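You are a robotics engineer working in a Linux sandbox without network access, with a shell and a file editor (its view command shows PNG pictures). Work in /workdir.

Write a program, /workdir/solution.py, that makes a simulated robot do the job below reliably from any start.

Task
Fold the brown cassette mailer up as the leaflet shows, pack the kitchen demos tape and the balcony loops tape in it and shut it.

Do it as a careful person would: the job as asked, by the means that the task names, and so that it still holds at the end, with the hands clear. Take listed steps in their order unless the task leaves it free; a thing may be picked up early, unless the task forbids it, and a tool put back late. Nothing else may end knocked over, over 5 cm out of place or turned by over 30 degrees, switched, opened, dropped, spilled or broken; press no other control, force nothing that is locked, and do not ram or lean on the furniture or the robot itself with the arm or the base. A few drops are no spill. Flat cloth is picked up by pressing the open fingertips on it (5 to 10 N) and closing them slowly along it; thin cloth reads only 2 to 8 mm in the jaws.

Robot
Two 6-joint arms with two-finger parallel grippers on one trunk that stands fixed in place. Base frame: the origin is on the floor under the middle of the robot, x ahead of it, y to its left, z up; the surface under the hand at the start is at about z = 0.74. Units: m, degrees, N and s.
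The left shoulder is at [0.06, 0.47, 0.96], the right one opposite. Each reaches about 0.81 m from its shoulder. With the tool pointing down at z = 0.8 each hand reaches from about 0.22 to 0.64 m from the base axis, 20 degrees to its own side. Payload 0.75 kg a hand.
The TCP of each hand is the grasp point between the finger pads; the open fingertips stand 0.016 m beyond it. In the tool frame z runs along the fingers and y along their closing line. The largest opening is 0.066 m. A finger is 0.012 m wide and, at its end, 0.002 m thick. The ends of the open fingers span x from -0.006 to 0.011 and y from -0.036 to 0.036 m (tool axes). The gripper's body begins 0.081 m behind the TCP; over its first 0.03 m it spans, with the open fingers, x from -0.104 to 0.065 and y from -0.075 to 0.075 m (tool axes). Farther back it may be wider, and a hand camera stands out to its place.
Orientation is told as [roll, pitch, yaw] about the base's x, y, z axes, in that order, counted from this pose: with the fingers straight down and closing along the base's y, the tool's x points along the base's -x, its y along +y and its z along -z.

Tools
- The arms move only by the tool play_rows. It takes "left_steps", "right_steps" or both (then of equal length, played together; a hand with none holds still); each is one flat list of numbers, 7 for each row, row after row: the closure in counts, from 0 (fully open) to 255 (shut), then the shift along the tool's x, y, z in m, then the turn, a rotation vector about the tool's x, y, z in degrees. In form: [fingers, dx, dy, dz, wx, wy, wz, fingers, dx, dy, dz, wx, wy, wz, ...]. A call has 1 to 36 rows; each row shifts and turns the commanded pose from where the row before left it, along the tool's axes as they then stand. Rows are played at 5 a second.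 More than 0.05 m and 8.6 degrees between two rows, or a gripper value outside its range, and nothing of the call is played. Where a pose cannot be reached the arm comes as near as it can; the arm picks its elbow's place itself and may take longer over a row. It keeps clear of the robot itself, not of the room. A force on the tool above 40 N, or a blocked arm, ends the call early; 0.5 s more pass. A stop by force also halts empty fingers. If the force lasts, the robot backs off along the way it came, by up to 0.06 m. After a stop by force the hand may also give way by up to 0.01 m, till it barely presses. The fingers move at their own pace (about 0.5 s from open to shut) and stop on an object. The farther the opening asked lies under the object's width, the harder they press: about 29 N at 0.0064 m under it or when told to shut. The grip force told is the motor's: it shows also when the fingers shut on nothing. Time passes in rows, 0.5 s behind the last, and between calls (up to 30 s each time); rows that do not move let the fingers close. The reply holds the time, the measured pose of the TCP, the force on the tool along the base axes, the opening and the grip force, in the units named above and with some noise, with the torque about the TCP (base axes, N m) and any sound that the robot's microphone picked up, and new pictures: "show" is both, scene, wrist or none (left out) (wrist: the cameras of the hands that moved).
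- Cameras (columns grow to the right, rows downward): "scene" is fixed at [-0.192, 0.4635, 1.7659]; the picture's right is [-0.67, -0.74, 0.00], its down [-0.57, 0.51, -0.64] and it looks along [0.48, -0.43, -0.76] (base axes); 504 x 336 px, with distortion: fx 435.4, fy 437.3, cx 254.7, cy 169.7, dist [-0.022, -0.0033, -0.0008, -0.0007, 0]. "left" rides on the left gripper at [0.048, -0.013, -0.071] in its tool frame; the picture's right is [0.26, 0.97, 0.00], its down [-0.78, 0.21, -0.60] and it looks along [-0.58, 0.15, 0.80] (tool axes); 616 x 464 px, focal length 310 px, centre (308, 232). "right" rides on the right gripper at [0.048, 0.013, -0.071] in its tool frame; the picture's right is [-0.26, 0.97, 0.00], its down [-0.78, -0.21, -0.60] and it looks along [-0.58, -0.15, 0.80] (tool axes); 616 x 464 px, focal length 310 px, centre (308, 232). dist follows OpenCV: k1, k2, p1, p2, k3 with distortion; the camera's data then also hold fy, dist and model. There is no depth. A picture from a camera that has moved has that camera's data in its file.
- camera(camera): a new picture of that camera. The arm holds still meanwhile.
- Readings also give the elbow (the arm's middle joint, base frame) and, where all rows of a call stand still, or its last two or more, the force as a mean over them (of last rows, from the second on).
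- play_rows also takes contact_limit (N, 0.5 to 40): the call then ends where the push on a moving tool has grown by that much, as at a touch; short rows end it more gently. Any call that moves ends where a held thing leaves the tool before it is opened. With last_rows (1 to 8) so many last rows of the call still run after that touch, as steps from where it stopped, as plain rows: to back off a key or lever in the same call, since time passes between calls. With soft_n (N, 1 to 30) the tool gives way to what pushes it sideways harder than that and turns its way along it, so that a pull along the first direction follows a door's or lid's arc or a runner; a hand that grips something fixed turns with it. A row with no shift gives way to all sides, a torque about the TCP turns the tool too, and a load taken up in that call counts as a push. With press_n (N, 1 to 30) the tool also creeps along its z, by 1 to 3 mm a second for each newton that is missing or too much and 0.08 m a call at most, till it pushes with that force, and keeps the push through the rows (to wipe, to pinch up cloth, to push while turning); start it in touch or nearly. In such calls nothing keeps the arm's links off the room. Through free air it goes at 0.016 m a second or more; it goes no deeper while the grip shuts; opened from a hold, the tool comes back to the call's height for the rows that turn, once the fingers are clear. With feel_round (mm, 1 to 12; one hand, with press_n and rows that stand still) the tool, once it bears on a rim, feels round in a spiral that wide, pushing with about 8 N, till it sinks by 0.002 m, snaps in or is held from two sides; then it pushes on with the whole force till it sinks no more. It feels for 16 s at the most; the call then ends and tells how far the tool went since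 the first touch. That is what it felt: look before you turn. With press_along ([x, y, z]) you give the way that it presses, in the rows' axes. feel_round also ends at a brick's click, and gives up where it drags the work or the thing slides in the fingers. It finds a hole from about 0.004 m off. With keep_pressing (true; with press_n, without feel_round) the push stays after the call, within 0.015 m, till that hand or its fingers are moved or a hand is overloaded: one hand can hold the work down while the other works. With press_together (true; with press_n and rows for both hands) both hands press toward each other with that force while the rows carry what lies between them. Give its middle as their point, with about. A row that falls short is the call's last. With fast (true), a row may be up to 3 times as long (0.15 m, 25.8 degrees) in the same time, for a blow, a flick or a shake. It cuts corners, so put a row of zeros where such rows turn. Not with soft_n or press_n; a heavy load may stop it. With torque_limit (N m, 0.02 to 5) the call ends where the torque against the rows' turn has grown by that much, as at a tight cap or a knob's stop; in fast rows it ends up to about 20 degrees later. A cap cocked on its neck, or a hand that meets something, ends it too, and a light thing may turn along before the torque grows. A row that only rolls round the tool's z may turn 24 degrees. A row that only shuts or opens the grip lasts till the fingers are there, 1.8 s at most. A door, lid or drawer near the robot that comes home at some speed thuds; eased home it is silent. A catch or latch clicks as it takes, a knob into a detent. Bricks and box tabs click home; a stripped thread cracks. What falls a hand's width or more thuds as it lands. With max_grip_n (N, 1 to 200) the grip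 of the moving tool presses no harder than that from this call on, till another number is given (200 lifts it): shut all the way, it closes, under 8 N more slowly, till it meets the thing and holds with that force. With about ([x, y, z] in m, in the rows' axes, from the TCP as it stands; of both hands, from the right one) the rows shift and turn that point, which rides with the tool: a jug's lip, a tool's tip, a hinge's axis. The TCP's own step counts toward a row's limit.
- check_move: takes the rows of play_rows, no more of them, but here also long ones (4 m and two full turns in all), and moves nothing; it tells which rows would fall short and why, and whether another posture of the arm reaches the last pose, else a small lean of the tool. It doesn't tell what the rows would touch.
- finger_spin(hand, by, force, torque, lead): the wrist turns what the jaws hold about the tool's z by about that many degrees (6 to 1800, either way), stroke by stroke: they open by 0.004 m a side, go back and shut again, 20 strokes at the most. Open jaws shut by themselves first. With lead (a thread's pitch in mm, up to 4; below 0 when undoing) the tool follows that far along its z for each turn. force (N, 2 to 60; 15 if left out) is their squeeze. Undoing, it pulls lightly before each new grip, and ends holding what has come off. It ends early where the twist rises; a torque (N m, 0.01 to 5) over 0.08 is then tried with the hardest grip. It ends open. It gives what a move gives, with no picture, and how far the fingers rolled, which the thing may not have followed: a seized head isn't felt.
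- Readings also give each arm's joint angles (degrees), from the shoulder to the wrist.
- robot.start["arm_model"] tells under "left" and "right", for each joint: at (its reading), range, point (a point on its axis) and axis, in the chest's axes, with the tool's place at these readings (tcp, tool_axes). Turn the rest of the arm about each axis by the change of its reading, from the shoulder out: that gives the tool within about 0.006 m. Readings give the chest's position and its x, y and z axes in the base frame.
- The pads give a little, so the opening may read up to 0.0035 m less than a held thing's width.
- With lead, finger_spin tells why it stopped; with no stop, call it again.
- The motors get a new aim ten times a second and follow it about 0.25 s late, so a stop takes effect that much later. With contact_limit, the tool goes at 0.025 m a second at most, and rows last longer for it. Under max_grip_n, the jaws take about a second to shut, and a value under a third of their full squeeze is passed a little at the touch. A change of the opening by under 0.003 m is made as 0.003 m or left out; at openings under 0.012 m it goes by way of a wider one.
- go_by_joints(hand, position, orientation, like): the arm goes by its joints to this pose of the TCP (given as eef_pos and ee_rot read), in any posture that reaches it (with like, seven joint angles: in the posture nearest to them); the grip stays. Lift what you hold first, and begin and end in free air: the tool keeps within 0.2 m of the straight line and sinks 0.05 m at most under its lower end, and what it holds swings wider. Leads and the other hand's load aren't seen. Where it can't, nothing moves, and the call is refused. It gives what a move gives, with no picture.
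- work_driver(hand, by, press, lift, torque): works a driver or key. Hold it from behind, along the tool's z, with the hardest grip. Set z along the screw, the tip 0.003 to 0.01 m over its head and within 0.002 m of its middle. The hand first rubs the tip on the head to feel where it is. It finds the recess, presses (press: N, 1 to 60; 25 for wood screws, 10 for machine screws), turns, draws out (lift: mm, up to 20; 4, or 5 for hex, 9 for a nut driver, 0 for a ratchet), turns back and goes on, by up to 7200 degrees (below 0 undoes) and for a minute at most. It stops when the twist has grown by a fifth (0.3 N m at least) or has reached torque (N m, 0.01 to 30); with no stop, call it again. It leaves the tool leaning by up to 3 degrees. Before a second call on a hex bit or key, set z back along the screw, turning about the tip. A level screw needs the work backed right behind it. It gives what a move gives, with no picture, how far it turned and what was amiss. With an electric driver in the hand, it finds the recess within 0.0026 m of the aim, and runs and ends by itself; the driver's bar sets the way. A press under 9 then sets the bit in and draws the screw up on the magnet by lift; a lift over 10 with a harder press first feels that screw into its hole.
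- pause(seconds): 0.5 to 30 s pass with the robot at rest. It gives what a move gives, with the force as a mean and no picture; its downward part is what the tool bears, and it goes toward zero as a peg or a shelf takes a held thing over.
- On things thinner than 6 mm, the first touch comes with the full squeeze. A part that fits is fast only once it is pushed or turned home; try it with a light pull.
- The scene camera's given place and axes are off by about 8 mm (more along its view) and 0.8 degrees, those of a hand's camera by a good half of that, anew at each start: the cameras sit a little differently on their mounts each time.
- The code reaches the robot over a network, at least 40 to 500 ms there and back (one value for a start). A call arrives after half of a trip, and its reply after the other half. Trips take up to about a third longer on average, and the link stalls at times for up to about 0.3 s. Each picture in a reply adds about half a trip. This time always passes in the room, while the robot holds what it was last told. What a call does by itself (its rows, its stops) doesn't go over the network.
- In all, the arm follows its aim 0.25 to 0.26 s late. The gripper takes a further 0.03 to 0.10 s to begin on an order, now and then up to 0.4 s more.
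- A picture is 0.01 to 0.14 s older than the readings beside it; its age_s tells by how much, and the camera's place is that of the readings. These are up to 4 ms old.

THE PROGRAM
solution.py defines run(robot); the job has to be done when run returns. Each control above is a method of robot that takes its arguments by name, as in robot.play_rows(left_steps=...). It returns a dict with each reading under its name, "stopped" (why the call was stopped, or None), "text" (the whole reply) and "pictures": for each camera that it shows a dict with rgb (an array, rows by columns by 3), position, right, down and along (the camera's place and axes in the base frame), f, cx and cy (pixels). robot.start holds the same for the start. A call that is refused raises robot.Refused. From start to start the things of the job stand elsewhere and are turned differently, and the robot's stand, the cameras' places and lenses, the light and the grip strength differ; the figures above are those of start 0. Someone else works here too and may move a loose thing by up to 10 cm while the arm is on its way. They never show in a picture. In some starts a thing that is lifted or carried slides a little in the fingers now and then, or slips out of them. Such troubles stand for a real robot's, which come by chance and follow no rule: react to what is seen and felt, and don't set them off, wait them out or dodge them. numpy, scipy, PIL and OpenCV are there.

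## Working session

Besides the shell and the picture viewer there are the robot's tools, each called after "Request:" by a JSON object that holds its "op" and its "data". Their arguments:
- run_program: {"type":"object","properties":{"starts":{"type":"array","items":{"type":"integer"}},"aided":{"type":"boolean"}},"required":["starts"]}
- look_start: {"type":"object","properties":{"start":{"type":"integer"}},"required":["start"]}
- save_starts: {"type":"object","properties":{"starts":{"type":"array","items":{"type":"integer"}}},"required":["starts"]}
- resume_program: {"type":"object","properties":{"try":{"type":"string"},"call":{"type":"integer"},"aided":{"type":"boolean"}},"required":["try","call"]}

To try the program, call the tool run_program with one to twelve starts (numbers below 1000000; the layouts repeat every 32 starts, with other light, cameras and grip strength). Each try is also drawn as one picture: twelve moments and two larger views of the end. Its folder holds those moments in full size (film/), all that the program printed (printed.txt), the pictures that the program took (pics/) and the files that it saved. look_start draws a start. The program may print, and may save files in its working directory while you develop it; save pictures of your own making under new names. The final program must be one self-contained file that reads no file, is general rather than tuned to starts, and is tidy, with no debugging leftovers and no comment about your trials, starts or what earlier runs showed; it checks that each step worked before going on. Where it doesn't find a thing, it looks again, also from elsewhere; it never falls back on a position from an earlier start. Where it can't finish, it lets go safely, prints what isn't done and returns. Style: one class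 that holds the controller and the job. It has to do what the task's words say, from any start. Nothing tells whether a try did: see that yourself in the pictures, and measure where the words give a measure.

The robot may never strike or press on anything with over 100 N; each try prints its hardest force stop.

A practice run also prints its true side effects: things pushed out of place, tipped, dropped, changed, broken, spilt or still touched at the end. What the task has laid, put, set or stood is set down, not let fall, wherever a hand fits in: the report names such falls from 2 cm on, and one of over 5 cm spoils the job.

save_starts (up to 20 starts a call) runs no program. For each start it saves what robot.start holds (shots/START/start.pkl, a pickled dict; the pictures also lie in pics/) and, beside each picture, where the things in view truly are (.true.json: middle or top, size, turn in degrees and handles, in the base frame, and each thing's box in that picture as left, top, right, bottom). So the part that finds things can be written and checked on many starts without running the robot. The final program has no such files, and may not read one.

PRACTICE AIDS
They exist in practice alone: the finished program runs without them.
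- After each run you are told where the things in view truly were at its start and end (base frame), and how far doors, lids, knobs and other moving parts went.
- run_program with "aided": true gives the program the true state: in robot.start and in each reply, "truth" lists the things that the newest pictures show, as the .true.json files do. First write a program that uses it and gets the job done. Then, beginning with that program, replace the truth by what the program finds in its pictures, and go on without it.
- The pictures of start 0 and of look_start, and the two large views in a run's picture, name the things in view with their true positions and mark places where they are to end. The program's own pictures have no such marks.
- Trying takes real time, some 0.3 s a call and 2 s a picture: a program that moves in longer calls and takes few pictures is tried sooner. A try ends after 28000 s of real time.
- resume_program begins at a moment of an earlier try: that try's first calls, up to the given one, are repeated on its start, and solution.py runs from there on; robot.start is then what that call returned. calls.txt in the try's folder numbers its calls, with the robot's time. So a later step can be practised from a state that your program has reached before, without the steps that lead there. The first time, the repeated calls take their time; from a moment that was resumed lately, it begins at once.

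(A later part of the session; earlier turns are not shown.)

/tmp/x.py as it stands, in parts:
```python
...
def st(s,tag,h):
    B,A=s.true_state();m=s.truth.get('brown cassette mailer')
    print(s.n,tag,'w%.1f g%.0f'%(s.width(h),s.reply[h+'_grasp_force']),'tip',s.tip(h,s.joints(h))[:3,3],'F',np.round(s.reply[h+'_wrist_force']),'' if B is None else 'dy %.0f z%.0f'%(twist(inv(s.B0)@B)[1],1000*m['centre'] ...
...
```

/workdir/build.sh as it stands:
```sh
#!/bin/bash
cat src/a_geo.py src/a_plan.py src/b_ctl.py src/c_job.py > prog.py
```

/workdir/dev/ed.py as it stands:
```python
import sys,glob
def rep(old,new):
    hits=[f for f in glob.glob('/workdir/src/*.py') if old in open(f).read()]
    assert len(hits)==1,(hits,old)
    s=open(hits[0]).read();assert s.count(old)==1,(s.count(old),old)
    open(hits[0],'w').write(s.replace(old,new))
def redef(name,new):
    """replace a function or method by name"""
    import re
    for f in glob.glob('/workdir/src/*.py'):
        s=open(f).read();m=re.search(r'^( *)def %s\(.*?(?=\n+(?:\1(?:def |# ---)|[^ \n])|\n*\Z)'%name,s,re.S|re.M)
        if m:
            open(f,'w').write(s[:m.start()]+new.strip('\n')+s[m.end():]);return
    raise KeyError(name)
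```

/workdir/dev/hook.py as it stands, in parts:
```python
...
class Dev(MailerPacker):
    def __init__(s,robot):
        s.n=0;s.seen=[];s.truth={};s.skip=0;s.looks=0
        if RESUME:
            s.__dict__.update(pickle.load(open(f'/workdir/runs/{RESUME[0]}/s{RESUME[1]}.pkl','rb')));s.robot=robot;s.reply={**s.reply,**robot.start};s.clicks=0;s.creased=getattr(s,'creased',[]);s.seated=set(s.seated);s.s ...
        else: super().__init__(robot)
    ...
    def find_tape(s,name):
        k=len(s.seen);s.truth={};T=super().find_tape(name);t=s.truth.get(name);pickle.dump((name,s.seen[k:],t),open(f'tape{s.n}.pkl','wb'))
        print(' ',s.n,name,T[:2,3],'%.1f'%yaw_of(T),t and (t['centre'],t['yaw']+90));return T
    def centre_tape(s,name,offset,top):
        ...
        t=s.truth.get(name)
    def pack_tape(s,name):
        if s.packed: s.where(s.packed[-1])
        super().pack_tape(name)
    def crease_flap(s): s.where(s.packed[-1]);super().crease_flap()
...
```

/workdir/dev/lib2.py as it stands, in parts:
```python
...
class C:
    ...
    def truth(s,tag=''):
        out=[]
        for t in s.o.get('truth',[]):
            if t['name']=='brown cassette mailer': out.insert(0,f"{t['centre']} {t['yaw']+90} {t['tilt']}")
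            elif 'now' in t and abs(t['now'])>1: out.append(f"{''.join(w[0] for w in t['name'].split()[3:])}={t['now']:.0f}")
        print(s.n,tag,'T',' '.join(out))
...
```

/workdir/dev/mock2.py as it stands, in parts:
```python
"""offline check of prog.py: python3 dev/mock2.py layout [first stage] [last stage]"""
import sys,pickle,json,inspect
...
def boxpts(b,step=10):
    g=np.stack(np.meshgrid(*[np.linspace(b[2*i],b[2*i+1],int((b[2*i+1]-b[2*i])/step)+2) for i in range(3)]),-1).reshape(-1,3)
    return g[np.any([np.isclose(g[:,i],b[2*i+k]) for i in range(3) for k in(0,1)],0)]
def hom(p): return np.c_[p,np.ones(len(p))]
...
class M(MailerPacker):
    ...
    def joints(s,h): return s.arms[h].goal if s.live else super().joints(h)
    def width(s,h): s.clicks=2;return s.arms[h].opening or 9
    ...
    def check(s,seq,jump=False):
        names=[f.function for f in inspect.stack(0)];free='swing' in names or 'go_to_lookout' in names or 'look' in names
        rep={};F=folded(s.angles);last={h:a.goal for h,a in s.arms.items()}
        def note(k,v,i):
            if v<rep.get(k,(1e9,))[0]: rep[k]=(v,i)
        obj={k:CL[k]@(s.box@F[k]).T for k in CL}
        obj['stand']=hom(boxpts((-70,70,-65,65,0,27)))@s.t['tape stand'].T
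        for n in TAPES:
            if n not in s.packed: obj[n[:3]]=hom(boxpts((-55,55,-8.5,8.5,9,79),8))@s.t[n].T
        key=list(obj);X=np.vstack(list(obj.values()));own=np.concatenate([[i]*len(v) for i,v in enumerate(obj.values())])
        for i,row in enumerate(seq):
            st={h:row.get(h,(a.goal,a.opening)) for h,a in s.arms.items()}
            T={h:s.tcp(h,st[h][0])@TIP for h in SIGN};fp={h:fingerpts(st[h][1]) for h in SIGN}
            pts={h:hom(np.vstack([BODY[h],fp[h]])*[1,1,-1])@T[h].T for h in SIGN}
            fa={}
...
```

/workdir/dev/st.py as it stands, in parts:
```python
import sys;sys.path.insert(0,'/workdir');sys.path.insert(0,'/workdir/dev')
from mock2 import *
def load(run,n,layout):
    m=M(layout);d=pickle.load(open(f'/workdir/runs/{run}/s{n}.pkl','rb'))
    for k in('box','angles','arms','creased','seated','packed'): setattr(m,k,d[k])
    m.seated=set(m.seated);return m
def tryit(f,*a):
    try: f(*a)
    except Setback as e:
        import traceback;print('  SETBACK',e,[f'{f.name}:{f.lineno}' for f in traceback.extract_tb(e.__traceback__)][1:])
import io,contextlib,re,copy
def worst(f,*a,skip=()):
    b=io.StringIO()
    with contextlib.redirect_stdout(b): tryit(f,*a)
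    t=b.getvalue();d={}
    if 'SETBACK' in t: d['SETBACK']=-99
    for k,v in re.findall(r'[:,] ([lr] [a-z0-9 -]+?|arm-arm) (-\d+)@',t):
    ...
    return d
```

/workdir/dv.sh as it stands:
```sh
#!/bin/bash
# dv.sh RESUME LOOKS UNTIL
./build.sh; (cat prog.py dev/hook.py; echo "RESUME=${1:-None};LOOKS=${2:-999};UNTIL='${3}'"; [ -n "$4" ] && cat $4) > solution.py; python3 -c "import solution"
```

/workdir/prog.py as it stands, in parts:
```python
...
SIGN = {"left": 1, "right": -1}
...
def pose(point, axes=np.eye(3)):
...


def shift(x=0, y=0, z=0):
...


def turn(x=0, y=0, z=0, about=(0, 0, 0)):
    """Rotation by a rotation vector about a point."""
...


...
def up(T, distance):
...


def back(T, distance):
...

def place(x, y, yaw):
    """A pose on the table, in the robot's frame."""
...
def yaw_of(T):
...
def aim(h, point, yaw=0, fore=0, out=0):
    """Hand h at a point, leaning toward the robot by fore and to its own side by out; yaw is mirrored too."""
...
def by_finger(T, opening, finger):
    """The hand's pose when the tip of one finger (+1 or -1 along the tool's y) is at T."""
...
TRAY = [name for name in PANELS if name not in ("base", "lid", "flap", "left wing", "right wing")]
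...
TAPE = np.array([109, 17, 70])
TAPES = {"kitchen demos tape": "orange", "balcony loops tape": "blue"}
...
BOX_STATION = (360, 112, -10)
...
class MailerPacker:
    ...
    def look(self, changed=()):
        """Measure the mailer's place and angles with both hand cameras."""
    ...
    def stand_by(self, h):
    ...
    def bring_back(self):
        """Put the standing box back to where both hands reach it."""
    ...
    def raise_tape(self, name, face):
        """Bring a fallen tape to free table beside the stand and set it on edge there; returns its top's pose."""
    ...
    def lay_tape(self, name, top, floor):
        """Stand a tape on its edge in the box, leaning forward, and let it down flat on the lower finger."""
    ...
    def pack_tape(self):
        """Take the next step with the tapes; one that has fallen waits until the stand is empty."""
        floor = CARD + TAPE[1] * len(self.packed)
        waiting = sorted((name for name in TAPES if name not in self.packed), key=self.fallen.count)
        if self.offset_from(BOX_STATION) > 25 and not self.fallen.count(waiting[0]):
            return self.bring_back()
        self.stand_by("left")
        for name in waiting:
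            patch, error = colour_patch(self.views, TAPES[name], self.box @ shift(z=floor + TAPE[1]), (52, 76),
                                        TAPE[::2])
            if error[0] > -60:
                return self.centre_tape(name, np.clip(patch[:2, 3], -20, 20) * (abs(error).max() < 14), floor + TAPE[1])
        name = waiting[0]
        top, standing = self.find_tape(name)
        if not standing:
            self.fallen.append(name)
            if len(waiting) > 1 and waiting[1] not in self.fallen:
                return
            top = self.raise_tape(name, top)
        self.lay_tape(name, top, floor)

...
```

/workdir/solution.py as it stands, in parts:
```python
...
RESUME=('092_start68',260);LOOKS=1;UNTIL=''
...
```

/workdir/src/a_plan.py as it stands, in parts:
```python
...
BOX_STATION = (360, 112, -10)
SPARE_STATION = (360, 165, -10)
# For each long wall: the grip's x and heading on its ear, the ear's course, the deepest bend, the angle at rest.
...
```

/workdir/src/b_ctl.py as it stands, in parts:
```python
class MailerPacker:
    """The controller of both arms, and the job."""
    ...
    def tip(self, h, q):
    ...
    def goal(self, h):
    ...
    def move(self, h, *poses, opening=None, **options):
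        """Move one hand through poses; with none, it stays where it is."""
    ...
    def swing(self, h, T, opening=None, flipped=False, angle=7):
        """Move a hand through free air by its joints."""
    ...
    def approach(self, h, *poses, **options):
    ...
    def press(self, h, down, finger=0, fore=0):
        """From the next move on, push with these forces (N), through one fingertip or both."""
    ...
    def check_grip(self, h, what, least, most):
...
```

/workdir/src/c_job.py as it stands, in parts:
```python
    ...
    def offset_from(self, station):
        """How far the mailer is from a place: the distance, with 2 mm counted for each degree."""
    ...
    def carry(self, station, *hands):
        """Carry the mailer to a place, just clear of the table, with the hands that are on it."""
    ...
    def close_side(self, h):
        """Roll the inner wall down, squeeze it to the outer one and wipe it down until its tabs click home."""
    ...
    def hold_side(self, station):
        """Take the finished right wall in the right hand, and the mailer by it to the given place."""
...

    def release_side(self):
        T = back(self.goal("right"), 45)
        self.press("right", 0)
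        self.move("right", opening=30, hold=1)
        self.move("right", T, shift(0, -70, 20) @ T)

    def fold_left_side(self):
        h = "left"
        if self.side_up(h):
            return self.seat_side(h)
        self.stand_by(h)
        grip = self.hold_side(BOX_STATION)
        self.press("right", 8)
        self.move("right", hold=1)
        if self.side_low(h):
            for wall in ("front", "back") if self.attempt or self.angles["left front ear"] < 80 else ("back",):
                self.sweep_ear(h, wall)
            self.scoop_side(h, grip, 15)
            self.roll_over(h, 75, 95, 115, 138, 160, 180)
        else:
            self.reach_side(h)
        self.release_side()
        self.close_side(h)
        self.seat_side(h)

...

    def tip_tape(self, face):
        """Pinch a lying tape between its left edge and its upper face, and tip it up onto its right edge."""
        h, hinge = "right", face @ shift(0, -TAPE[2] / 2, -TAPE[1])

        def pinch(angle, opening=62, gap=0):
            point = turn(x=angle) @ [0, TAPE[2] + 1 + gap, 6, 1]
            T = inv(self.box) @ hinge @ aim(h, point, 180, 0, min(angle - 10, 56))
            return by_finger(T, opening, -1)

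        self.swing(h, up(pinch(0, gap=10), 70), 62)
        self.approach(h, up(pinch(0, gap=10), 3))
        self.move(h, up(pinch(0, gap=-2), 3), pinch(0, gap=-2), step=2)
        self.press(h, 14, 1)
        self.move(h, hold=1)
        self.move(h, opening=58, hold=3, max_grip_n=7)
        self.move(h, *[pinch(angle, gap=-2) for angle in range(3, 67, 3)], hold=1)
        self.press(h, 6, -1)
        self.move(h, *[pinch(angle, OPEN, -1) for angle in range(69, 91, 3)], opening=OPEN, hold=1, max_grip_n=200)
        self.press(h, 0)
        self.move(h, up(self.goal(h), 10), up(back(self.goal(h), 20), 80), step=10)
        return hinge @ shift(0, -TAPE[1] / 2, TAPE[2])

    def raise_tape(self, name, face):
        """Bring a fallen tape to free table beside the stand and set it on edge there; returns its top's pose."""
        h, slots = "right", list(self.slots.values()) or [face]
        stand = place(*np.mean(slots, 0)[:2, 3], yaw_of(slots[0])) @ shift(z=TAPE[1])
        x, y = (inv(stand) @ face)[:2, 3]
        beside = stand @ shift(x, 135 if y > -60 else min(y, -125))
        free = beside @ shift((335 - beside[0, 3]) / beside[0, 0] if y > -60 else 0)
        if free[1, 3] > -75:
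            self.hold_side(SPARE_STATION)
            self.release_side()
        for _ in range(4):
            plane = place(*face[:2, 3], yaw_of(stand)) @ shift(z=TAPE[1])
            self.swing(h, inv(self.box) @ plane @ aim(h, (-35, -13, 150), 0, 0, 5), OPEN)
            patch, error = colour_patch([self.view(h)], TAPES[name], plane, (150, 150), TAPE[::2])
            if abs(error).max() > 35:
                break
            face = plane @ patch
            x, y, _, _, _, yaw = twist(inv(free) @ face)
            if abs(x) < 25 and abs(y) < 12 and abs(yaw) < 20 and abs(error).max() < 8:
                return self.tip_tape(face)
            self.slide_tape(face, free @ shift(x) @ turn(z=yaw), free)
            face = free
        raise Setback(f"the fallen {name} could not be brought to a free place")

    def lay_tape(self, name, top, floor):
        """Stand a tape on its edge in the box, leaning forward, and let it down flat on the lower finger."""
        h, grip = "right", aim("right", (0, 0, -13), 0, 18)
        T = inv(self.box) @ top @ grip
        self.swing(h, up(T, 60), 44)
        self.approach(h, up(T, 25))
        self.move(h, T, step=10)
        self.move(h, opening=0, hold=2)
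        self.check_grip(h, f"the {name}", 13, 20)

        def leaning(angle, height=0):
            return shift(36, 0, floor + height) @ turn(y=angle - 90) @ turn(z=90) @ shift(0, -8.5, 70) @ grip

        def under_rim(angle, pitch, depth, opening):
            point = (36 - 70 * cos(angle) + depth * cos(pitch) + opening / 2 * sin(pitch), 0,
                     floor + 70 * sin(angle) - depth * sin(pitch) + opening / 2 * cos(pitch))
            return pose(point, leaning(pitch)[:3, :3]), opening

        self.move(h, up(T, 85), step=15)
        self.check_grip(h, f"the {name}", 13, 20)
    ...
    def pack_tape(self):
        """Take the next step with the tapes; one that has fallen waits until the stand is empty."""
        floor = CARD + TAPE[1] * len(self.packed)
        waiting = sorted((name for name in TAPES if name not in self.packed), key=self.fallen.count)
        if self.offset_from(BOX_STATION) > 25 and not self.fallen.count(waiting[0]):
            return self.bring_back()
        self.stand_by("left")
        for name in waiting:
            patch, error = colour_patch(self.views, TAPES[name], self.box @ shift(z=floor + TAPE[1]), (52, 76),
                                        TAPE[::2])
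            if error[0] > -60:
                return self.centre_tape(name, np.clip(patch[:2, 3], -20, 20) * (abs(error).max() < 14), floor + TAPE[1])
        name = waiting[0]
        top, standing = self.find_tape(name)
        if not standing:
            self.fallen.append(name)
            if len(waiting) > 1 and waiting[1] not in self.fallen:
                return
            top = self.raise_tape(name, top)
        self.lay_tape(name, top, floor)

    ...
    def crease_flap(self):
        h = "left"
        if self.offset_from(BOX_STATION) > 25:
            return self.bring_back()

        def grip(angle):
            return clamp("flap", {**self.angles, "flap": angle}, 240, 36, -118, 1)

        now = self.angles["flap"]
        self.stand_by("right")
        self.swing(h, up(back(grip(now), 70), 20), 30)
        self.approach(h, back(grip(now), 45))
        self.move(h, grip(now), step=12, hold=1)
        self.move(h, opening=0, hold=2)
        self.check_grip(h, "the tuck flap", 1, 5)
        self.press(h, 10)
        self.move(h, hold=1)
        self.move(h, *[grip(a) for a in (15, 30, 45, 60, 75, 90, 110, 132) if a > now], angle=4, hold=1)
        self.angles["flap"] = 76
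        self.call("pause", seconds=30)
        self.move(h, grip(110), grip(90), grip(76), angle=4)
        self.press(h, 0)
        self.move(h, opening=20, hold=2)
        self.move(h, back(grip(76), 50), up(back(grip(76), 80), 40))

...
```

```bash
cd /workdir; grep -l "does not hold the .* tape" runs/*/log.txt; python3 - <<'E'
import sys;sys.path.insert(0,'dev')
from ed import *
rep(''' > 25 and not self.fallen.count(waiting[0]):''',''' > 25:''')
E
./build.sh; cat > dev/m7.py <<'E'
from st import *
import prog
def setup(L):
    m=M(L);m.box=place(*BOX_STATION);m.angles.update({**dict.fromkeys(TRAY,90),'lid':0});m.seated={'left','right'};m.check_=m.check;m.check=lambda *a:None
    m.look();m.stand_by('left');del m.check
    m.slots={n:m.t[n]@shift(z=79) for n in TAPES};m.packed=list(TAPES);return m
def one(L,y):
    m=setup(L);st=m.t['tape stand'];m.lie=st@shift(0,y,17)
    sl=m.slide_tape
    def slide(face,*c): sl(face,*c);m.lie=c[-1]
    m.slide_tape=slide;m.take_stock=lambda:None
    prog.colour_patch=lambda views,colour,plane,half,size:(inv(plane)@m.lie,np.zeros(2))
    top=m.raise_tape('kitchen demos tape',m.lie);m.top=top;print('   top',top[:2,3],round(yaw_of(top)))
    m.lay_tape('kitchen demos tape',top,20);m.look();m.bring_back()
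if __name__=='__main__':
  for L in map(int,sys.argv[2:]):
    print('L',L);tryit(one,L,int(sys.argv[1]))
E
python3 dev/m7.py 5 5 6 2>&1 | cut -c1-260
```

```text
runs/072_start33/log.txt
runs/076_start51/log.txt
runs/092_start68/log.txt
runs/096_start69/log.txt
runs/096_start70/log.txt
runs/096_start74/log.txt
L 5
 carry:882 hold_side:1187 raise_tape:1290 8 rows: r joint1 -11@6, r stretch -3@6
  SETBACK the right arm would pass a joint's limit ['one:13', 'raise_tape:1290', 'hold_side:1187', 'carry:882', 'track:612', 'play:66', 'play:573']
L 6
 tip_tape:1275 raise_tape:1301 23 rows: r joint5 -87@21
  SETBACK the right arm would pass a joint's limit ['one:13', 'raise_tape:1301', 'tip_tape:1275', 'move:618', 'track:612', 'play:66', 'play:573']
```

```bash
cd /workdir; for r in 072_start33 076_start51 074 ; do grep -B2 -A3 "does not hold the .* tape" runs/$r*/log.txt | cut -c1-150; done; python3 - <<'E'
import sys;sys.path.insert(0,'dev')
from ed import *
redef('hold_side','''    def hold_side(self, h, station):
        """Take a finished side wall, and the mailer by it to the given place."""
        T = aim(h, (-5, 80 * SIGN[h], 38), 0, 35)
        self.swing(h, shift(-20, 100 * SIGN[h], 80) @ T, 35)
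        self.approach(h, up(T, 35))
        self.move(h, T, step=12)
        self.move(h, opening=0, hold=2)
        self.check_grip(h, "the side wall", 7, 12)
        if self.offset_from(station) > 10:
            self.carry(station, h)
        return T
''')
redef('release_side','''    def release_side(self, h):
        T = back(self.goal(h), 45)
        self.press(h, 0)
        self.move(h, opening=30, hold=1)
        self.move(h, T, shift(0, 70 * SIGN[h], 20) @ T)
''')
rep('''grip = self.hold_side(BOX_STATION)''','''grip = self.hold_side("right", BOX_STATION)''')
rep('''        self.release_side()
        self.close_side(h)''','''        self.release_side("right")
        self.close_side(h)''')
redef('bring_back','''    def move_box(self, station):
        """Carry the standing box to a place with the left hand."""
        self.stand_by("right")
        self.hold_side("left", station)
        self.release_side("left")
        self.stand_by("left")
''')
rep('''            self.hold_side(SPARE_STATION)
            self.release_side()
''','''            self.move_box(SPARE_STATION)
''')
rep('''        if self.offset_from(BOX_STATION) > 25:
            return self.bring_back()
        self.stand_by("left")''','''        if self.offset_from(BOX_STATION) > 25:
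            return self.move_box(BOX_STATION)
        self.stand_by("left")''')
rep('''return self.bring_back()''','''return self.move_box(BOX_STATION)''')
rep('''        self.check_grip(h, f"the {name}", 13, 20)
        self.swing(h, shift(-50, -240, 110)''','''        self.check_grip(h, f"the {name}", 13, 20)
        if self.offset_from(BOX_STATION) > 25:
            self.move_box(BOX_STATION)
        self.swing(h, shift(-50, -240, 110)''')
rep('SPARE_STATION = (360, 165, -10)','SPARE_STATION = (360, 200, -10)')
rep('''aim(h, point, 180, 0, min(angle - 10, 56))
            return by_finger(T, opening, -1)''','''aim(h, point, 0, 0, min(angle - 10, 56))
            return by_finger(T, opening, 1)''')
rep('''self.press(h, 14, 1)
        self.move(h, hold=1)
        self.move(h, opening=58''','''self.press(h, 14, -1)
        self.move(h, hold=1)
        self.move(h, opening=58''')
rep('self.press(h, 6, -1)','self.press(h, 6, 1)')
E
./build.sh; sed -i 's/;m.bring_back()//' dev/m7.py;  python3 dev/m7.py 5 5 6 16 0 2>&1 | cut -c1-260
```

```text
  393 balcony loops tape [ 452.1 -248.9] -6.5 ([0.453, -0.245, 0.784], -6.0)
  399 STOP stopped in row 5 (right hand): the held thing left the tool; the commanded pose 
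Setback: the right hand does not hold the balcony loops tape: it is 0.0 mm open
409 t1054 box 362,118,-10 e[ 4.3 -2.8 -1.1] q0.92 c0 
  lies [13.  -1.5] -90 [2. 0.] [13.3 -0.9 11. ]
  414 balcony loops tape [ 446.2 -249. ] -6.7 ([0.447, -0.245, 0.784], -6.0)
  476 balcony loops tape [ 434.  -243.5] 3.5 ([0.438, -0.254, 0.784], 4.0)
  485 STOP stopped in row 5 (right hand): the held thing left the tool; the commanded pose 
Setback: the right hand does not hold the balcony loops tape: it is 0.0 mm open
495 t1326 box 359,123,-10 e[-11.6   6.8   0.2] q0.89 c0 rfe=84/90 rbe=83/90 rt=90/77 ri=90/102
  lies [13.  1.] -90 [5. 2.] [14.1  0.5 11. ]
  500 balcony loops tape [ 434.1 -242.9] 3.8 ([0.439, -0.253, 0.784], 4.0)
L 5
 tip_tape:1270 raise_tape:1300 4 rows: r joint1 -2@2
 tip_tape:1271 raise_tape:1300 8 rows: r joint1 -1@0
 tip_tape:1275 raise_tape:1300 23 rows: r finger-stand -14@21, r rail-stand -6@21
 tip_tape:1277 raise_tape:1300 9 rows: r rail-stand -6@1, r finger-stand -14@0
 tip_tape:1279 raise_tape:1300 10 rows: r finger-stand -8@0
   top [329.7 -57.5] -7
 hold_side:1181 move_box:1217 lay_tape:1326 6 rows: l jump -1@0
 lay_tape:1333 9 rows: r rail-lid -5@7, r rail-flap -3@7
 lay_tape:1335 6 rows: r rail-lid -4@0, r rail-flap -2@0
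L 6
   top [ 329.7 -144.7] -7
 lay_tape:1333 9 rows: r rail-lid -5@7, r rail-flap -3@7
 lay_tape:1335 6 rows: r rail-lid -4@0, r rail-flap -2@0
L 16
  SETBACK the right hand does not reach ['one:13', 'raise_tape:1300', 'tip_tape:1269', 'swing:643', 'solve:555', 'inverse:142']
L 0
 tip_tape:1275 raise_tape:1300 23 rows: r finger-stand -14@21, r rail-stand -6@21
 tip_tape:1277 raise_tape:1300 9 rows: r rail-stand -6@0, r finger-stand -14@0
 tip_tape:1279 raise_tape:1300 10 rows: r finger-stand -9@0
   top [ 359.3 -200.8] 34
 lay_tape:1333 9 rows: r rail-lid -5@7, r rail-flap -3@7
 lay_tape:1335 6 rows: r rail-lid -4@0, r rail-flap -2@0
```

```bash
cd /workdir; python3 - <<'E'
import sys;sys.path.insert(0,'dev')
from ed import *
redef('tip_tape','''    def tip_tape(self, face):
        """Pinch a lying tape between its left edge and its upper face, and tip it up onto its right edge."""
        h, hinge = "right", face @ shift(0, -TAPE[2] / 2, -TAPE[1])

        def pinch(angle, opening=58, gap=-1):
            point = turn(x=angle) @ [0, TAPE[2] + 1 + gap, 6, 1]
            T = inv(self.box) @ hinge @ pose(point) @ turn(x=min(angle - 11, 54)) @ aim(h, (0, 0, 0), 0, 15)
            return by_finger(T, opening, 1)

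        self.swing(h, up(pinch(0, gap=10), 70), 58)
        self.approach(h, up(pinch(0, gap=10), 3))
        self.move(h, up(pinch(0), 3), pinch(0), step=2)
        self.press(h, 14, -1)
        self.move(h, hold=1)
        self.move(h, opening=54, hold=3, max_grip_n=7)
        self.move(h, *[pinch(angle) for angle in range(3, 67, 3)], hold=1)
        self.press(h, 6, 1)
        self.move(h, *[pinch(angle, 64) for angle in range(69, 91, 3)], opening=64, hold=1, max_grip_n=200)
        self.press(h, 0)
        self.move(h, up(self.goal(h), 10), up(back(self.goal(h), 20), 80), step=10)
        return hinge @ shift(0, -TAPE[1] / 2, TAPE[2])
''')
rep('stand @ shift(x, 135 if y > -60 else min(y, -125))','stand @ shift(x, 140 if y > -60 else min(y, -125))')
rep('(335 - beside[0, 3])','(325 - beside[0, 3])')
s=open('dev/mock2.py').read()
s=s.replace("hom(boxpts((-70,70,-65,65,0,27)))","hom(np.vstack([boxpts((-65,65,-70,70,0,9))]+[boxpts((-42,42,y-5,y+5,9,27),6) for y in(-54,-26,26,54)]))")
open('dev/mock2.py','w').write(s)
E
./build.sh; python3 dev/m7.py 5 5 6 16 0 21 22 25 27 23 20 11 2>&1 | grep -v "rail-lid\|l jump" | cut -c1-260; python3 dev/m7.py -120 0 6 20 23 16 2>&1 | grep -v "rail-lid\|l jump" | cut -c1-260
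```

```text
L 5
 tip_tape:1275 raise_tape:1300 23 rows: r jump -22@15
   top [319.7 -51.3] -7
L 6
   top [ 319.7 -138.4] -7
L 16
 swing:650 tip_tape:1269 raise_tape:1300 4 rows: r joint1 -4@3, r stretch -1@3
 tip_tape:1270 raise_tape:1300 4 rows: r joint1 -8@2, r d405-lid -2@2, r d405-right wing -9@2
 tip_tape:1271 raise_tape:1300 8 rows: r joint1 -7@0, r d405-lid -1@0, r d405-right wing -11@7
 tip_tape:1273 raise_tape:1300 2 rows: r joint1 -4@0, r d405-right wing -11@0
 tip_tape:1274 raise_tape:1300 4 rows: r joint1 -4@0, r d405-right wing -11@0
 tip_tape:1275 raise_tape:1300 23 rows: r joint1 -1@0, r d405-right wing -10@0, r finger-stand -6@21
 tip_tape:1277 raise_tape:1300 9 rows: r finger-stand -12@0
 tip_tape:1279 raise_tape:1300 10 rows: r finger-stand -7@0
   top [331.8  -1.8] 9
L 0
 tip_tape:1275 raise_tape:1300 23 rows: r finger-stand -7@21
 tip_tape:1277 raise_tape:1300 9 rows: r finger-stand -13@0
 tip_tape:1279 raise_tape:1300 11 rows: r finger-stand -9@0
   top [ 349.3 -201.6] 34
L 21
  SETBACK the right hand does not reach ['one:13', 'raise_tape:1300', 'tip_tape:1269', 'swing:643', 'solve:555', 'inverse:142']
L 22
 tip_tape:1275 raise_tape:1300 23 rows: r jump -21@14
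   top [325.8 -72.3] 1
L 25
 swing:650 tip_tape:1269 raise_tape:1300 4 rows: r joint1 -1@3
 tip_tape:1270 raise_tape:1300 4 rows: r joint1 -6@2, r d405-right wing -8@2
 tip_tape:1271 raise_tape:1300 8 rows: r joint1 -5@0, r d405-right wing -8@0
 tip_tape:1273 raise_tape:1300 2 rows: r joint1 -2@0
 tip_tape:1274 raise_tape:1300 4 rows: r joint1 -2@0
 tip_tape:1275 raise_tape:1300 23 rows: r jump -15@15
   top [321.2 -25. ] -5
L 27
 slide_tape:1258 raise_tape:1301 4 rows: r joint5 -1@3
 tip_tape:1270 raise_tape:1300 4 rows: r joint1 -4@2
 tip_tape:1271 raise_tape:1300 8 rows: r joint1 -3@0
 tip_tape:1273 raise_tape:1300 2 rows: r joint1 -0@0
 tip_tape:1274 raise_tape:1300 4 rows: r joint1 -0@0
 tip_tape:1275 raise_tape:1300 23 rows: r joint5 -86@21
  SETBACK the right arm would pass a joint's limit ['one:13', 'raise_tape:1300', 'tip_tape:1275', 'move:618', 'track:612', 'play:66', 'play:573']
L 23
 tip_tape:1275 raise_tape:1300 23 rows: r finger-stand -8@21
 tip_tape:1277 raise_tape:1300 9 rows: r rail-stand -4@4, r finger-stand -13@0
 tip_tape:1279 raise_tape:1300 10 rows: r finger-stand -5@0
   top [342. -70.] 23
L 20
 tip_tape:1275 raise_tape:1300 23 rows: r jump -0@10
   top [ 330.3 -222.4] 7
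L 11
 tip_tape:1275 raise_tape:1300 23 rows: r finger-stand -8@21
 tip_tape:1277 raise_tape:1300 9 rows: r rail-stand -3@4, r finger-stand -13@0
 tip_tape:1279 raise_tape:1300 10 rows: r finger-stand -7@0
   top [332.6 -63.7] 10
L 0
 tip_tape:1270 raise_tape:1300 4 rows: r finger-stand -6@2
 tip_tape:1271 raise_tape:1300 8 rows: r finger-stand -4@0
   top [ 525.8 -395.7] 34
L 6
 tip_tape:1270 raise_tape:1300 4 rows: r finger-stand -6@2
 tip_tape:1271 raise_tape:1300 8 rows: r finger-stand -4@0
   top [ 457.2 -417. ] -7
L 20
 tip_tape:1270 raise_tape:1300 4 rows: r finger-stand -6@2
 tip_tape:1271 raise_tape:1300 8 rows: r finger-stand -4@0
   top [ 465.9 -467.3] 7
L 23
 tip_tape:1270 raise_tape:1300 4 rows: r finger-stand -6@2
 tip_tape:1271 raise_tape:1300 8 rows: r finger-stand -4@0
   top [ 394.9 -329.5] 23
L 16
 tip_tape:1270 raise_tape:1300 4 rows: r finger-stand -6@2
 tip_tape:1271 raise_tape:1300 8 rows: r finger-stand -4@0
   top [ 413.6 -251.5] 9
```

```bash
cd /workdir; python3 - <<'E'
import sys;sys.path.insert(0,'dev')
from ed import *
rep('''            T = inv(self.box) @ hinge @ pose(point) @ turn(x=min(angle - 11, 54)) @ aim(h, (0, 0, 0), 0, 15)
''','''            tilt, fore = np.interp(angle, (0, 66, 78, 90), (-11, 55, 40, 30)), np.interp(angle, (0, 42), (20, -4))
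            T = inv(self.box) @ hinge @ pose(point) @ turn(x=tilt) @ aim(h, (0, 0, 0), 0, fore)
''')
rep('140 if y > -60 else min(y, -125)','145 if y > -60 else min(y, -130)')
rep('SPARE_STATION = (360, 200, -10)','SPARE_STATION = (365, 220, -10)')
E
./build.sh; python3 dev/m7.py 5 5 6 16 0 21 22 25 27 23 20 11 29 8 2>&1 | grep -v "rail-lid\|top \[" | cut -c1-200
```

```text
L 5
 hold_side:1181 move_box:1217 lay_tape:1327 6 rows: l jump -17@0
L 6
L 16
 swing:650 tip_tape:1270 raise_tape:1301 4 rows: r joint1 -1@3
 tip_tape:1271 raise_tape:1301 4 rows: r joint1 -6@2
 tip_tape:1272 raise_tape:1301 8 rows: r joint1 -6@0
 tip_tape:1274 raise_tape:1301 2 rows: r joint1 -3@0
 tip_tape:1275 raise_tape:1301 4 rows: r joint1 -3@0
 tip_tape:1276 raise_tape:1301 23 rows: r joint1 -0@0, r finger-stand -7@21
 tip_tape:1278 raise_tape:1301 9 rows: r finger-stand -10@0
 hold_side:1181 move_box:1217 lay_tape:1327 6 rows: l jump -17@0
L 0
 tip_tape:1276 raise_tape:1301 23 rows: r finger-stand -7@21
 tip_tape:1278 raise_tape:1301 9 rows: r finger-stand -10@0
L 21
  SETBACK the right hand does not reach ['one:13', 'raise_tape:1301', 'tip_tape:1270', 'swing:643', 'solve:555', 'inverse:142']
L 22
 hold_side:1181 move_box:1217 lay_tape:1327 6 rows: l jump -17@0
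L 25
 swing:650 tip_tape:1270 raise_tape:1301 4 rows: r joint1 -1@3
 tip_tape:1271 raise_tape:1301 4 rows: r joint1 -6@2
 tip_tape:1272 raise_tape:1301 8 rows: r joint1 -5@0
 tip_tape:1274 raise_tape:1301 2 rows: r joint1 -3@0
 tip_tape:1275 raise_tape:1301 4 rows: r joint1 -3@0
 hold_side:1181 move_box:1217 lay_tape:1327 6 rows: l jump -17@0
L 27
 slide_tape:1258 raise_tape:1302 4 rows: r joint5 -1@3
 swing:650 tip_tape:1270 raise_tape:1301 4 rows: r joint1 -0@3
 tip_tape:1271 raise_tape:1301 4 rows: r joint1 -5@2
 tip_tape:1272 raise_tape:1301 8 rows: r joint1 -5@0
 tip_tape:1274 raise_tape:1301 2 rows: r joint1 -2@0
 tip_tape:1275 raise_tape:1301 4 rows: r joint1 -2@0
 hold_side:1181 move_box:1217 lay_tape:1327 6 rows: l jump -17@0
L 23
 tip_tape:1276 raise_tape:1301 23 rows: r finger-stand -4@21
 tip_tape:1278 raise_tape:1301 9 rows: r finger-stand -3@0
 hold_side:1181 move_box:1217 lay_tape:1327 6 rows: l jump -17@0
L 20
L 11
 tip_tape:1276 raise_tape:1301 23 rows: r finger-stand -7@21
 tip_tape:1278 raise_tape:1301 9 rows: r finger-stand -10@0
 hold_side:1181 move_box:1217 lay_tape:1327 6 rows: l jump -17@0
L 29
 tip_tape:1276 raise_tape:1301 23 rows: r finger-stand -7@21
 tip_tape:1278 raise_tape:1301 9 rows: r finger-stand -10@0
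 hold_side:1181 move_box:1217 lay_tape:1327 6 rows: l jump -17@0
L 8
```

```bash
cd /workdir; python3 - <<'E'
import sys;sys.path.insert(0,'dev')
from ed import *
rep('T = aim(h, (-5, 80 * SIGN[h], 38), 0, 35)','T = aim(h, (-5, 80 * SIGN[h], 38), 0, 35 if h == "right" else 20)')
E
./build.sh; python3 dev/m7.py 5 5 22 2>&1 | grep -v "rail-lid\|top \[" | cut -c1-200; sed -n '/def find_tape/,/def centre_tape/p' src/c_job.py | head -120; ls runs/096_start69/tape*.pkl runs/096_start70/tape*.pkl
```

```text
L 5
 hold_side:1181 move_box:1217 raise_tape:1291 6 rows: l d405-flap -7@4
 hold_side:1182 move_box:1217 raise_tape:1291 3 rows: l d405-flap -16@2
 hold_side:1183 move_box:1217 raise_tape:1291 3 rows: l d405-flap -16@0
 carry:882 hold_side:1186 move_box:1217 raise_tape:1291 13 rows: l d405-flap -16@0
 release_side:1192 move_box:1218 raise_tape:1291 2 rows: l d405-flap -16@0
 release_side:1193 move_box:1218 raise_tape:1291 5 rows: l d405-flap -10@0
 hold_side:1181 move_box:1217 lay_tape:1327 6 rows: l d405-flap -7@4
 hold_side:1182 move_box:1217 lay_tape:1327 3 rows: l d405-flap -16@2
 hold_side:1183 move_box:1217 lay_tape:1327 3 rows: l d405-flap -16@0
 carry:882 hold_side:1186 move_box:1217 lay_tape:1327 13 rows: l d405-flap -27@11, l d405-lid -1@11
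 release_side:1192 move_box:1218 lay_tape:1327 2 rows: l d405-flap -16@0
 release_side:1193 move_box:1218 lay_tape:1327 5 rows: l d405-flap -10@0
L 22
 hold_side:1181 move_box:1217 raise_tape:1291 6 rows: l d405-flap -7@4
 hold_side:1182 move_box:1217 raise_tape:1291 3 rows: l d405-flap -16@2
 hold_side:1183 move_box:1217 raise_tape:1291 3 rows: l d405-flap -16@0
 carry:882 hold_side:1186 move_box:1217 raise_tape:1291 13 rows: l d405-flap -16@0
 release_side:1192 move_box:1218 raise_tape:1291 2 rows: l d405-flap -16@0
 release_side:1193 move_box:1218 raise_tape:1291 5 rows: l d405-flap -10@0
 hold_side:1181 move_box:1217 lay_tape:1327 6 rows: l d405-flap -7@4
 hold_side:1182 move_box:1217 lay_tape:1327 3 rows: l d405-flap -16@2
 hold_side:1183 move_box:1217 lay_tape:1327 3 rows: l d405-flap -16@0
 carry:882 hold_side:1186 move_box:1217 lay_tape:1327 13 rows: l d405-flap -27@11, l d405-lid -1@11
 release_side:1192 move_box:1218 lay_tape:1327 2 rows: l d405-flap -16@0
 release_side:1193 move_box:1218 lay_tape:1327 5 rows: l d405-flap -10@0
    def find_tape(self, name):
        """Find a tape from high up, then measure its spine from straight above; also tell whether it stands."""
        h, plane = "right", place(400, -220, 0) @ shift(z=79)

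        def spine(T):
            self.swing(h, inv(self.box) @ T, OPEN)
            patch, error = colour_patch([self.view(h)], TAPES[name], plane, (220, 260), TAPE[:2])
            return plane @ patch, error

        for point in ((300, -180, 1000), (330, -280, 980), (280, -80, 1010), (260, -320, 1020)):
            top, error = spine(aim(h, point))
            for _ in range(3):
                if error[0] < -70:
                    break
                top = pose(top[:3, 3]) @ turn(z=np.clip(yaw_of(top), -45, 45))
                was, (top, error) = top, spine(top @ aim(h, (-35, -13, 85)))
                if abs(error).max() < 9 and norm((top - was)[:3, 3]) < 12:
                    self.slots.setdefault(name, top)
                    return top, True
            if error[0] > -50 and error[1] > 20:
                return top, False
        raise Setback(f"the {name} is not to be seen")

    def slide_tape(self, face, *course):
        """Draw a lying tape through these places under both fingertips, which follow it down off the stand."""
        h = "right"
        poses = [inv(self.box) @ T @ aim(h, (0, 0, 36), 90, 0, 20) for T in (face, *course)]
        pressing = dict(press_n=5, press_along=(-poses[0][2, :3]).tolist())
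        self.swing(h, up(poses[0], 50), 50)
        self.approach(h, poses[0])
        try:
            self.move(h, hold=16, **pressing)
            self.move(h, *poses[1:], step=2.5, angle=1.5, hold=2, **pressing)
        finally:
            self.take_stock()
        self.move(h, up(self.goal(h), 80))

    def tip_tape(self, face):
        """Pinch a lying tape between its left edge and its upper face, and tip it up onto its right edge."""
        h, hinge = "right", face @ shift(0, -TAPE[2] / 2, -TAPE[1])

        def pinch(angle, opening=58, gap=-1):
            point = turn(x=angle) @ [0, TAPE[2] + 1 + gap, 6, 1]
            tilt, fore = np.interp(angle, (0, 66, 78, 90), (-11, 55, 40, 30)), np.interp(angle, (0, 42), (20, -4))
            T = inv(self.box) @ hinge @ pose(point) @ turn(x=tilt) @ aim(h, (0, 0, 0), 0, fore)
            return by_finger(T, opening, 1)

        self.swing(h, up(pinch(0, gap=10), 70), 58)
        self.approach(h, up(pinch(0, gap=10), 3))
        self.move(h, up(pinch(0), 3), pinch(0), step=2)
        self.press(h, 14, -1)
        self.move(h, hold=1)
        self.move(h, opening=54, hold=3, max_grip_n=7)
        self.move(h, *[pinch(angle) for angle in range(3, 67, 3)], hold=1)
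        self.press(h, 6, 1)
        self.move(h, *[pinch(angle, 64) for angle in range(69, 91, 3)], opening=64, hold=1, max_grip_n=200)
        self.press(h, 0)
        self.move(h, up(self.goal(h), 10), up(back(self.goal(h), 20), 80), step=10)
        return hinge @ shift(0, -TAPE[1] / 2, TAPE[2])

    def raise_tape(self, name, face):
        """Bring a fallen tape to free table beside the stand and set it on edge there; returns its top's pose."""
        h, slots = "right", list(self.slots.values()) or [face]
        stand = place(*np.mean(slots, 0)[:2, 3], yaw_of(slots[0])) @ shift(z=TAPE[1])
        x, y = (inv(stand) @ face)[:2, 3]
        beside = stand @ shift(x, 145 if y > -60 else min(y, -130))
        free = beside @ shift((325 - beside[0, 3]) / beside[0, 0] if y > -60 else 0)
        if free[1, 3] > -75:
            self.move_box(SPARE_STATION)
        for _ in range(4):
            plane = place(*face[:2, 3], yaw_of(stand)) @ shift(z=TAPE[1])
            self.swing(h, inv(self.box) @ plane @ aim(h, (-35, -13, 150), 0, 0, 5), OPEN)
            patch, error = colour_patch([self.view(h)], TAPES[name], plane, (150, 150), TAPE[::2])
            if abs(error).max() > 35:
                break
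            face = plane @ patch
            x, y, _, _, _, yaw = twist(inv(free) @ face)
            if abs(x) < 25 and abs(y) < 12 and abs(yaw) < 20 and abs(error).max() < 8:
                return self.tip_tape(face)
            self.slide_tape(face, free @ shift(x) @ turn(z=yaw), free)
            face = free
        raise Setback(f"the fallen {name} could not be brought to a free place")

    def lay_tape(self, name, top, floor):
        """Stand a tape on its edge in the box, leaning forward, and let it down flat on the lower finger."""
        h, grip = "right", aim("right", (0, 0, -13), 0, 18)
        T = inv(self.box) @ top @ grip
        self.swing(h, up(T, 60), 44)
        self.approach(h, up(T, 25))
        self.move(h, T, step=10)
        self.move(h, opening=0, hold=2)
        self.check_grip(h, f"the {name}", 13, 20)

        def leaning(angle, height=0):
            return shift(36, 0, floor + height) @ turn(y=angle - 90) @ turn(z=90) @ shift(0, -8.5, 70) @ grip

        def under_rim(angle, pitch, depth, opening):
            point = (36 - 70 * cos(angle) + depth * cos(pitch) + opening / 2 * sin(pitch), 0,
                     floor + 70 * sin(angle) - depth * sin(pitch) + opening / 2 * cos(pitch))
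            return pose(point, leaning(pitch)[:3, :3]), opening

        self.move(h, up(T, 85), step=15)
        self.check_grip(h, f"the {name}", 13, 20)
        if self.offset_from(BOX_STATION) > 25:
            self.move_box(BOX_STATION)
        self.swing(h, shift(-50, -240, 110) @ leaning(58), angle=5)
        self.approach(h, shift(-40, -100, 90) @ leaning(55), shift(-20, 0, 75) @ leaning(53), leaning(52, 45),
                      leaning(50, 8), step=15)
        self.check_grip(h, f"the {name}", 13, 20)
        self.move(h, leaning(49, -1), step=3, hold=1)
        self.track({h: [under_rim(49, 49, 13, 17), under_rim(49, 50, 13, 26)]}, step=8, angle=4, hold=1)
        self.track({h: [under_rim(42, 59, 11, 30), under_rim(35, 68, 9, 35), under_rim(30, 76, 7, 40)]},
                   step=4, angle=4, hold=1)
        self.track({h: [under_rim(27, 77, 1, 40), under_rim(25, 77, -8, 40)]}, step=3, angle=4, hold=1)
        T = back(self.goal(h), 60)
        self.move(h, T, shift(-50, -20, 45) @ T, shift(-50, -120, 60) @ T)

    def centre_tape(self, name, offset, top):
runs/096_start69/tape381.pkl
runs/096_start70/tape385.pkl
```

```bash
cd /workdir; python3 - <<'E'
import sys;sys.path.insert(0,'dev')
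from ed import *
rep('''0, 35 if h == "right" else 20)
        self.swing(h, shift(-20, 100 * SIGN[h], 80) @ T, 35)''','''0, 35)
        self.swing(h, shift(-20, 100 * SIGN[h] if h == "right" else 20, 80) @ T, 35)''')
rep('''        self.stand_by("right")
        self.hold_side("left", station)''','''        self.hold_side("left", station)''')
rep('self.move(h, T, shift(0, 70 * SIGN[h], 20) @ T)','self.move(h, T, shift(0, -70 if h == "right" else 20, 20) @ T)')
E
./build.sh; python3 dev/m7.py 5 5 25 2>&1 | grep -v "rail-lid\|top \[\|joint1" | cut -c1-200
cat > dev/ex_fall.py <<'E'

FIRST=6
_i=Dev.__init__
def init(s,robot):
    _i(s,robot);s.fallen=[]
    name,_,t=pickle.load(open(__import__('glob').glob(f'/workdir/runs/{RESUME[0]}/tape*.pkl')[0],'rb'))
    s.slots={name:place(t['centre'][0]*1000,t['centre'][1]*1000,t['yaw']+90)@shift(z=79)}
Dev.__init__=init
_st=MailerPacker.stages
Dev.stages=lambda s:list(_st(s))[FIRST:8]
_call=Dev.call
def call(s,tool,**a):
    import inspect
    names=[f.function for f in inspect.stack(0)]
    on=tool=='play_rows' and 'swing' not in names and 'settle' not in names and any(k in names for k in('slide_tape','tip_tape'))
    if on: a['show']='both';s.truth={}
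    _call(s,tool,**a)
    if on:
        t=s.truth.get('kitchen demos tape') or {};u=s.truth.get('tape stand') or {}
        print(s.n,[k for k in names if '_tape' in k][0],'w%.1f g%.0f'%(s.width('right'),s.reply['right_grasp_force']),'tip',(s.box@s.tip('right',s.joints('right')))[:3,3],'F',np.round(s.reply['right_wrist_force']),t.get('centre'),t.get('yaw'),t.get('tilt'),u.get('centre'))
Dev.call=call
E
python3 - <<'E'
s=open('/workdir/dev/hook.py').read()
s=s.replace("T=super().find_tape(name);","T,ok=super().find_tape(name);").replace("""t and (t['centre'],t['yaw']+90));return T""","""ok,t and (t['centre'],t['yaw']+90));return T,ok""")
s=s.replace("def pack_tape(s,name):","def pack_tape(s):").replace("super().pack_tape(name)","super().pack_tape()")
s=s.replace("s.creased=getattr(s,'creased',[]);","s.creased=getattr(s,'creased',[]);s.slots=getattr(s,'slots',{});s.fallen=getattr(s,'fallen',[]);")
open('/workdir/dev/hook.py','w').write(s)
s=open('/workdir/dev/mock2.py').read()
s=s.replace("def pack_tape(s,name):","def pack_tape(s):").replace("super().pack_tape(name)","super().pack_tape()")
open('/workdir/dev/mock2.py','w').write(s)
E
./dv.sh "('096_start69',398)" 9 "" dev/ex_fall.py
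```

```text
L 5
L 25
```

```bash
cd /workdir; cat >> dev/ex_fall.py <<'E'
_run=run
def run(robot):
    global RESUME
    RESUME=min([(1187,('096_start69',398)),(1132,('096_start70',404))],key=lambda c:abs(c[0]-robot.start['clock']))[1];_run(robot)
E
./dv.sh None 9 "" dev/ex_fall.py
```

```text
(no output)
```

Request:
{"op": "resume_program", "data": {"try": "096_start69", "call": 398, "aided": true}}

```text
start 69: the program ran to its end; ended at 1777 s after 250 calls; force stops 0; side effects: kitchen demos tape was let fall 3 cm into its place; picture: runs/101_start69/film.png
truly, at the start (base frame, m): brown cassette mailer middle [0.268, 0.118, 0.742], turned -62.0 degrees; kitchen demos tape middle [0.394, -0.117, 0.785], turned -97.0 degrees; brown cassette mailer inside top [0.271, 0.12, 0.743], turned -62.0 degrees; balcony loops tape middle [0.384, -0.197, 0.784], turned -97.0 degrees; brown cassette mailer back wall middle [0.34, 0.157, 0.742], turned to -0.1 degrees (shut 90.0, open 0.0); tape stand middle [0.389, -0.157, 0.754], turned -97.0 degrees; brown cassette mailer left back ear middle [0.29, 0.247, 0.742], turned to -0.0 degrees (shut 90.0, open 0.0); brown cassette mailer lid middle [0.41, 0.194, 0.742], turned to 0.0 degrees (shut 90.0, open 0.0); brown cassette mailer left outer wall middle [0.214, 0.217, 0.742], turned to -0.0 degrees (shut 90.0, open 0.0); brown cassette mailer right inner wall middle [0.351, -0.038, 0.742], turned to -0.1 degrees (shut 90.0, open 0.0); brown cassette mailer left lid wing middle [0.366, 0.277, 0.742], turned to -0.0 degrees (shut 90.0, open 0.0); brown cassette mailer right back ear middle [0.387, 0.065, 0.742], turned to -0.0 degrees (shut 90.0, open 0.0); brown cassette mailer right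 wall top middle [0.336, -0.01, 0.742], turned to -0.1 degrees (shut 90.0, open 0.0); brown cassette mailer left wall top middle [0.199, 0.246, 0.742], turned to 0.0 degrees (shut 90.0, open 0.0); brown cassette mailer front wall middle [0.196, 0.08, 0.742], turned to 0.0 degrees (shut 90.0, open 0.0); brown cassette mailer right outer wall middle [0.321, 0.019, 0.742], turned to 0.1 degrees (shut 90.0, open 0.0)
truly, at the end (base frame, m): brown cassette mailer middle [0.368, 0.221, 0.741], turned -100.0 degrees; kitchen demos tape middle [0.389, -0.081, 0.766], turned -98.0 degrees; brown cassette mailer inside top [0.372, 0.22, 0.743], turned -100.0 degrees; balcony loops tape middle [0.382, 0.216, 0.751], turned -12.0 degrees; brown cassette mailer tuck flap middle [0.423, 0.211, 0.927], turned to -0.0 degrees (shut 90.0, open 0.0); brown cassette mailer left lid wing middle [0.438, 0.303, 0.851], turned to -0.8 degrees (shut 90.0, open 0.0); brown cassette mailer right lid wing middle [0.406, 0.12, 0.851], turned to -1.0 degrees (shut 90.0, open 0.0); brown cassette mailer left wall top middle [0.382, 0.3, 0.8], turned to 86.7 degrees (shut 90.0, open 0.0); brown cassette mailer lid middle [0.422, 0.211, 0.85], turned to -0.6 degrees (shut 90.0, open 0.0); brown cassette mailer left front ear middle [0.353, 0.305, 0.769], turned to 89.4 degrees (shut 90.0, open 0.0); brown cassette mailer left outer wall middle [0.383, 0.303, 0.771], turned to 89.5 degrees (shut 90.0, open 0.0); brown cassette mailer left inner wall middle [0.381, 0.296, 0.771], turned to 92.9 degrees (shut 90.0, open 0.0); brown cassette mailer left back ear middle [0.411, 0.294, 0.769], turned to 89.4 degrees (shut 90.0, open 0.0); brown cassette mailer right wall top middle [0.355, 0.142,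 0.8], turned to 90.1 degrees (shut 90.0, open 0.0); brown cassette mailer front wall middle [0.316, 0.23, 0.77], turned to 89.5 degrees (shut 90.0, open 0.0); brown cassette mailer right outer wall middle [0.354, 0.138, 0.771], turned to 89.5 degrees (shut 90.0, open 0.0)
truly, parts that move: brown cassette mailer back wall turns from 90 (shut) to 0 (open) degrees: -0.1 at the start, -0.1 to 132.9 on the way, 89.5 at the end; brown cassette mailer left back ear turns from 90 (shut) to 0 (open) degrees: -0 at the start, -22.1 to 147.4 on the way, 89.4 at the end; brown cassette mailer lid turns from 90 (shut) to 0 (open) degrees: 0 at the start, -1.8 to 0.7 on the way, -0.6 at the end; brown cassette mailer left outer wall turns from 90 (shut) to 0 (open) degrees: -0 at the start, -0 to 90.4 on the way, 89.5 at the end; brown cassette mailer right inner wall turns from 90 (shut) to 0 (open) degrees: -0.1 at the start, -0.1 to 111.5 on the way, 89.2 at the end; brown cassette mailer left lid wing turns from 90 (shut) to 0 (open) degrees: -0 at the start, -0.8 to 1.6 on the way, -0.8 at the end; brown cassette mailer right back ear turns from 90 (shut) to 0 (open) degrees: -0 at the start, -0.6 to 135.2 on the way, 89.4 at the end; brown cassette mailer right wall top turns from 90 (shut) to 0 (open) degrees: -0.1 at the start, -0.1 to 92.4 on the way, 90.1 at the end
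3 setbacks; stopped by hook
```

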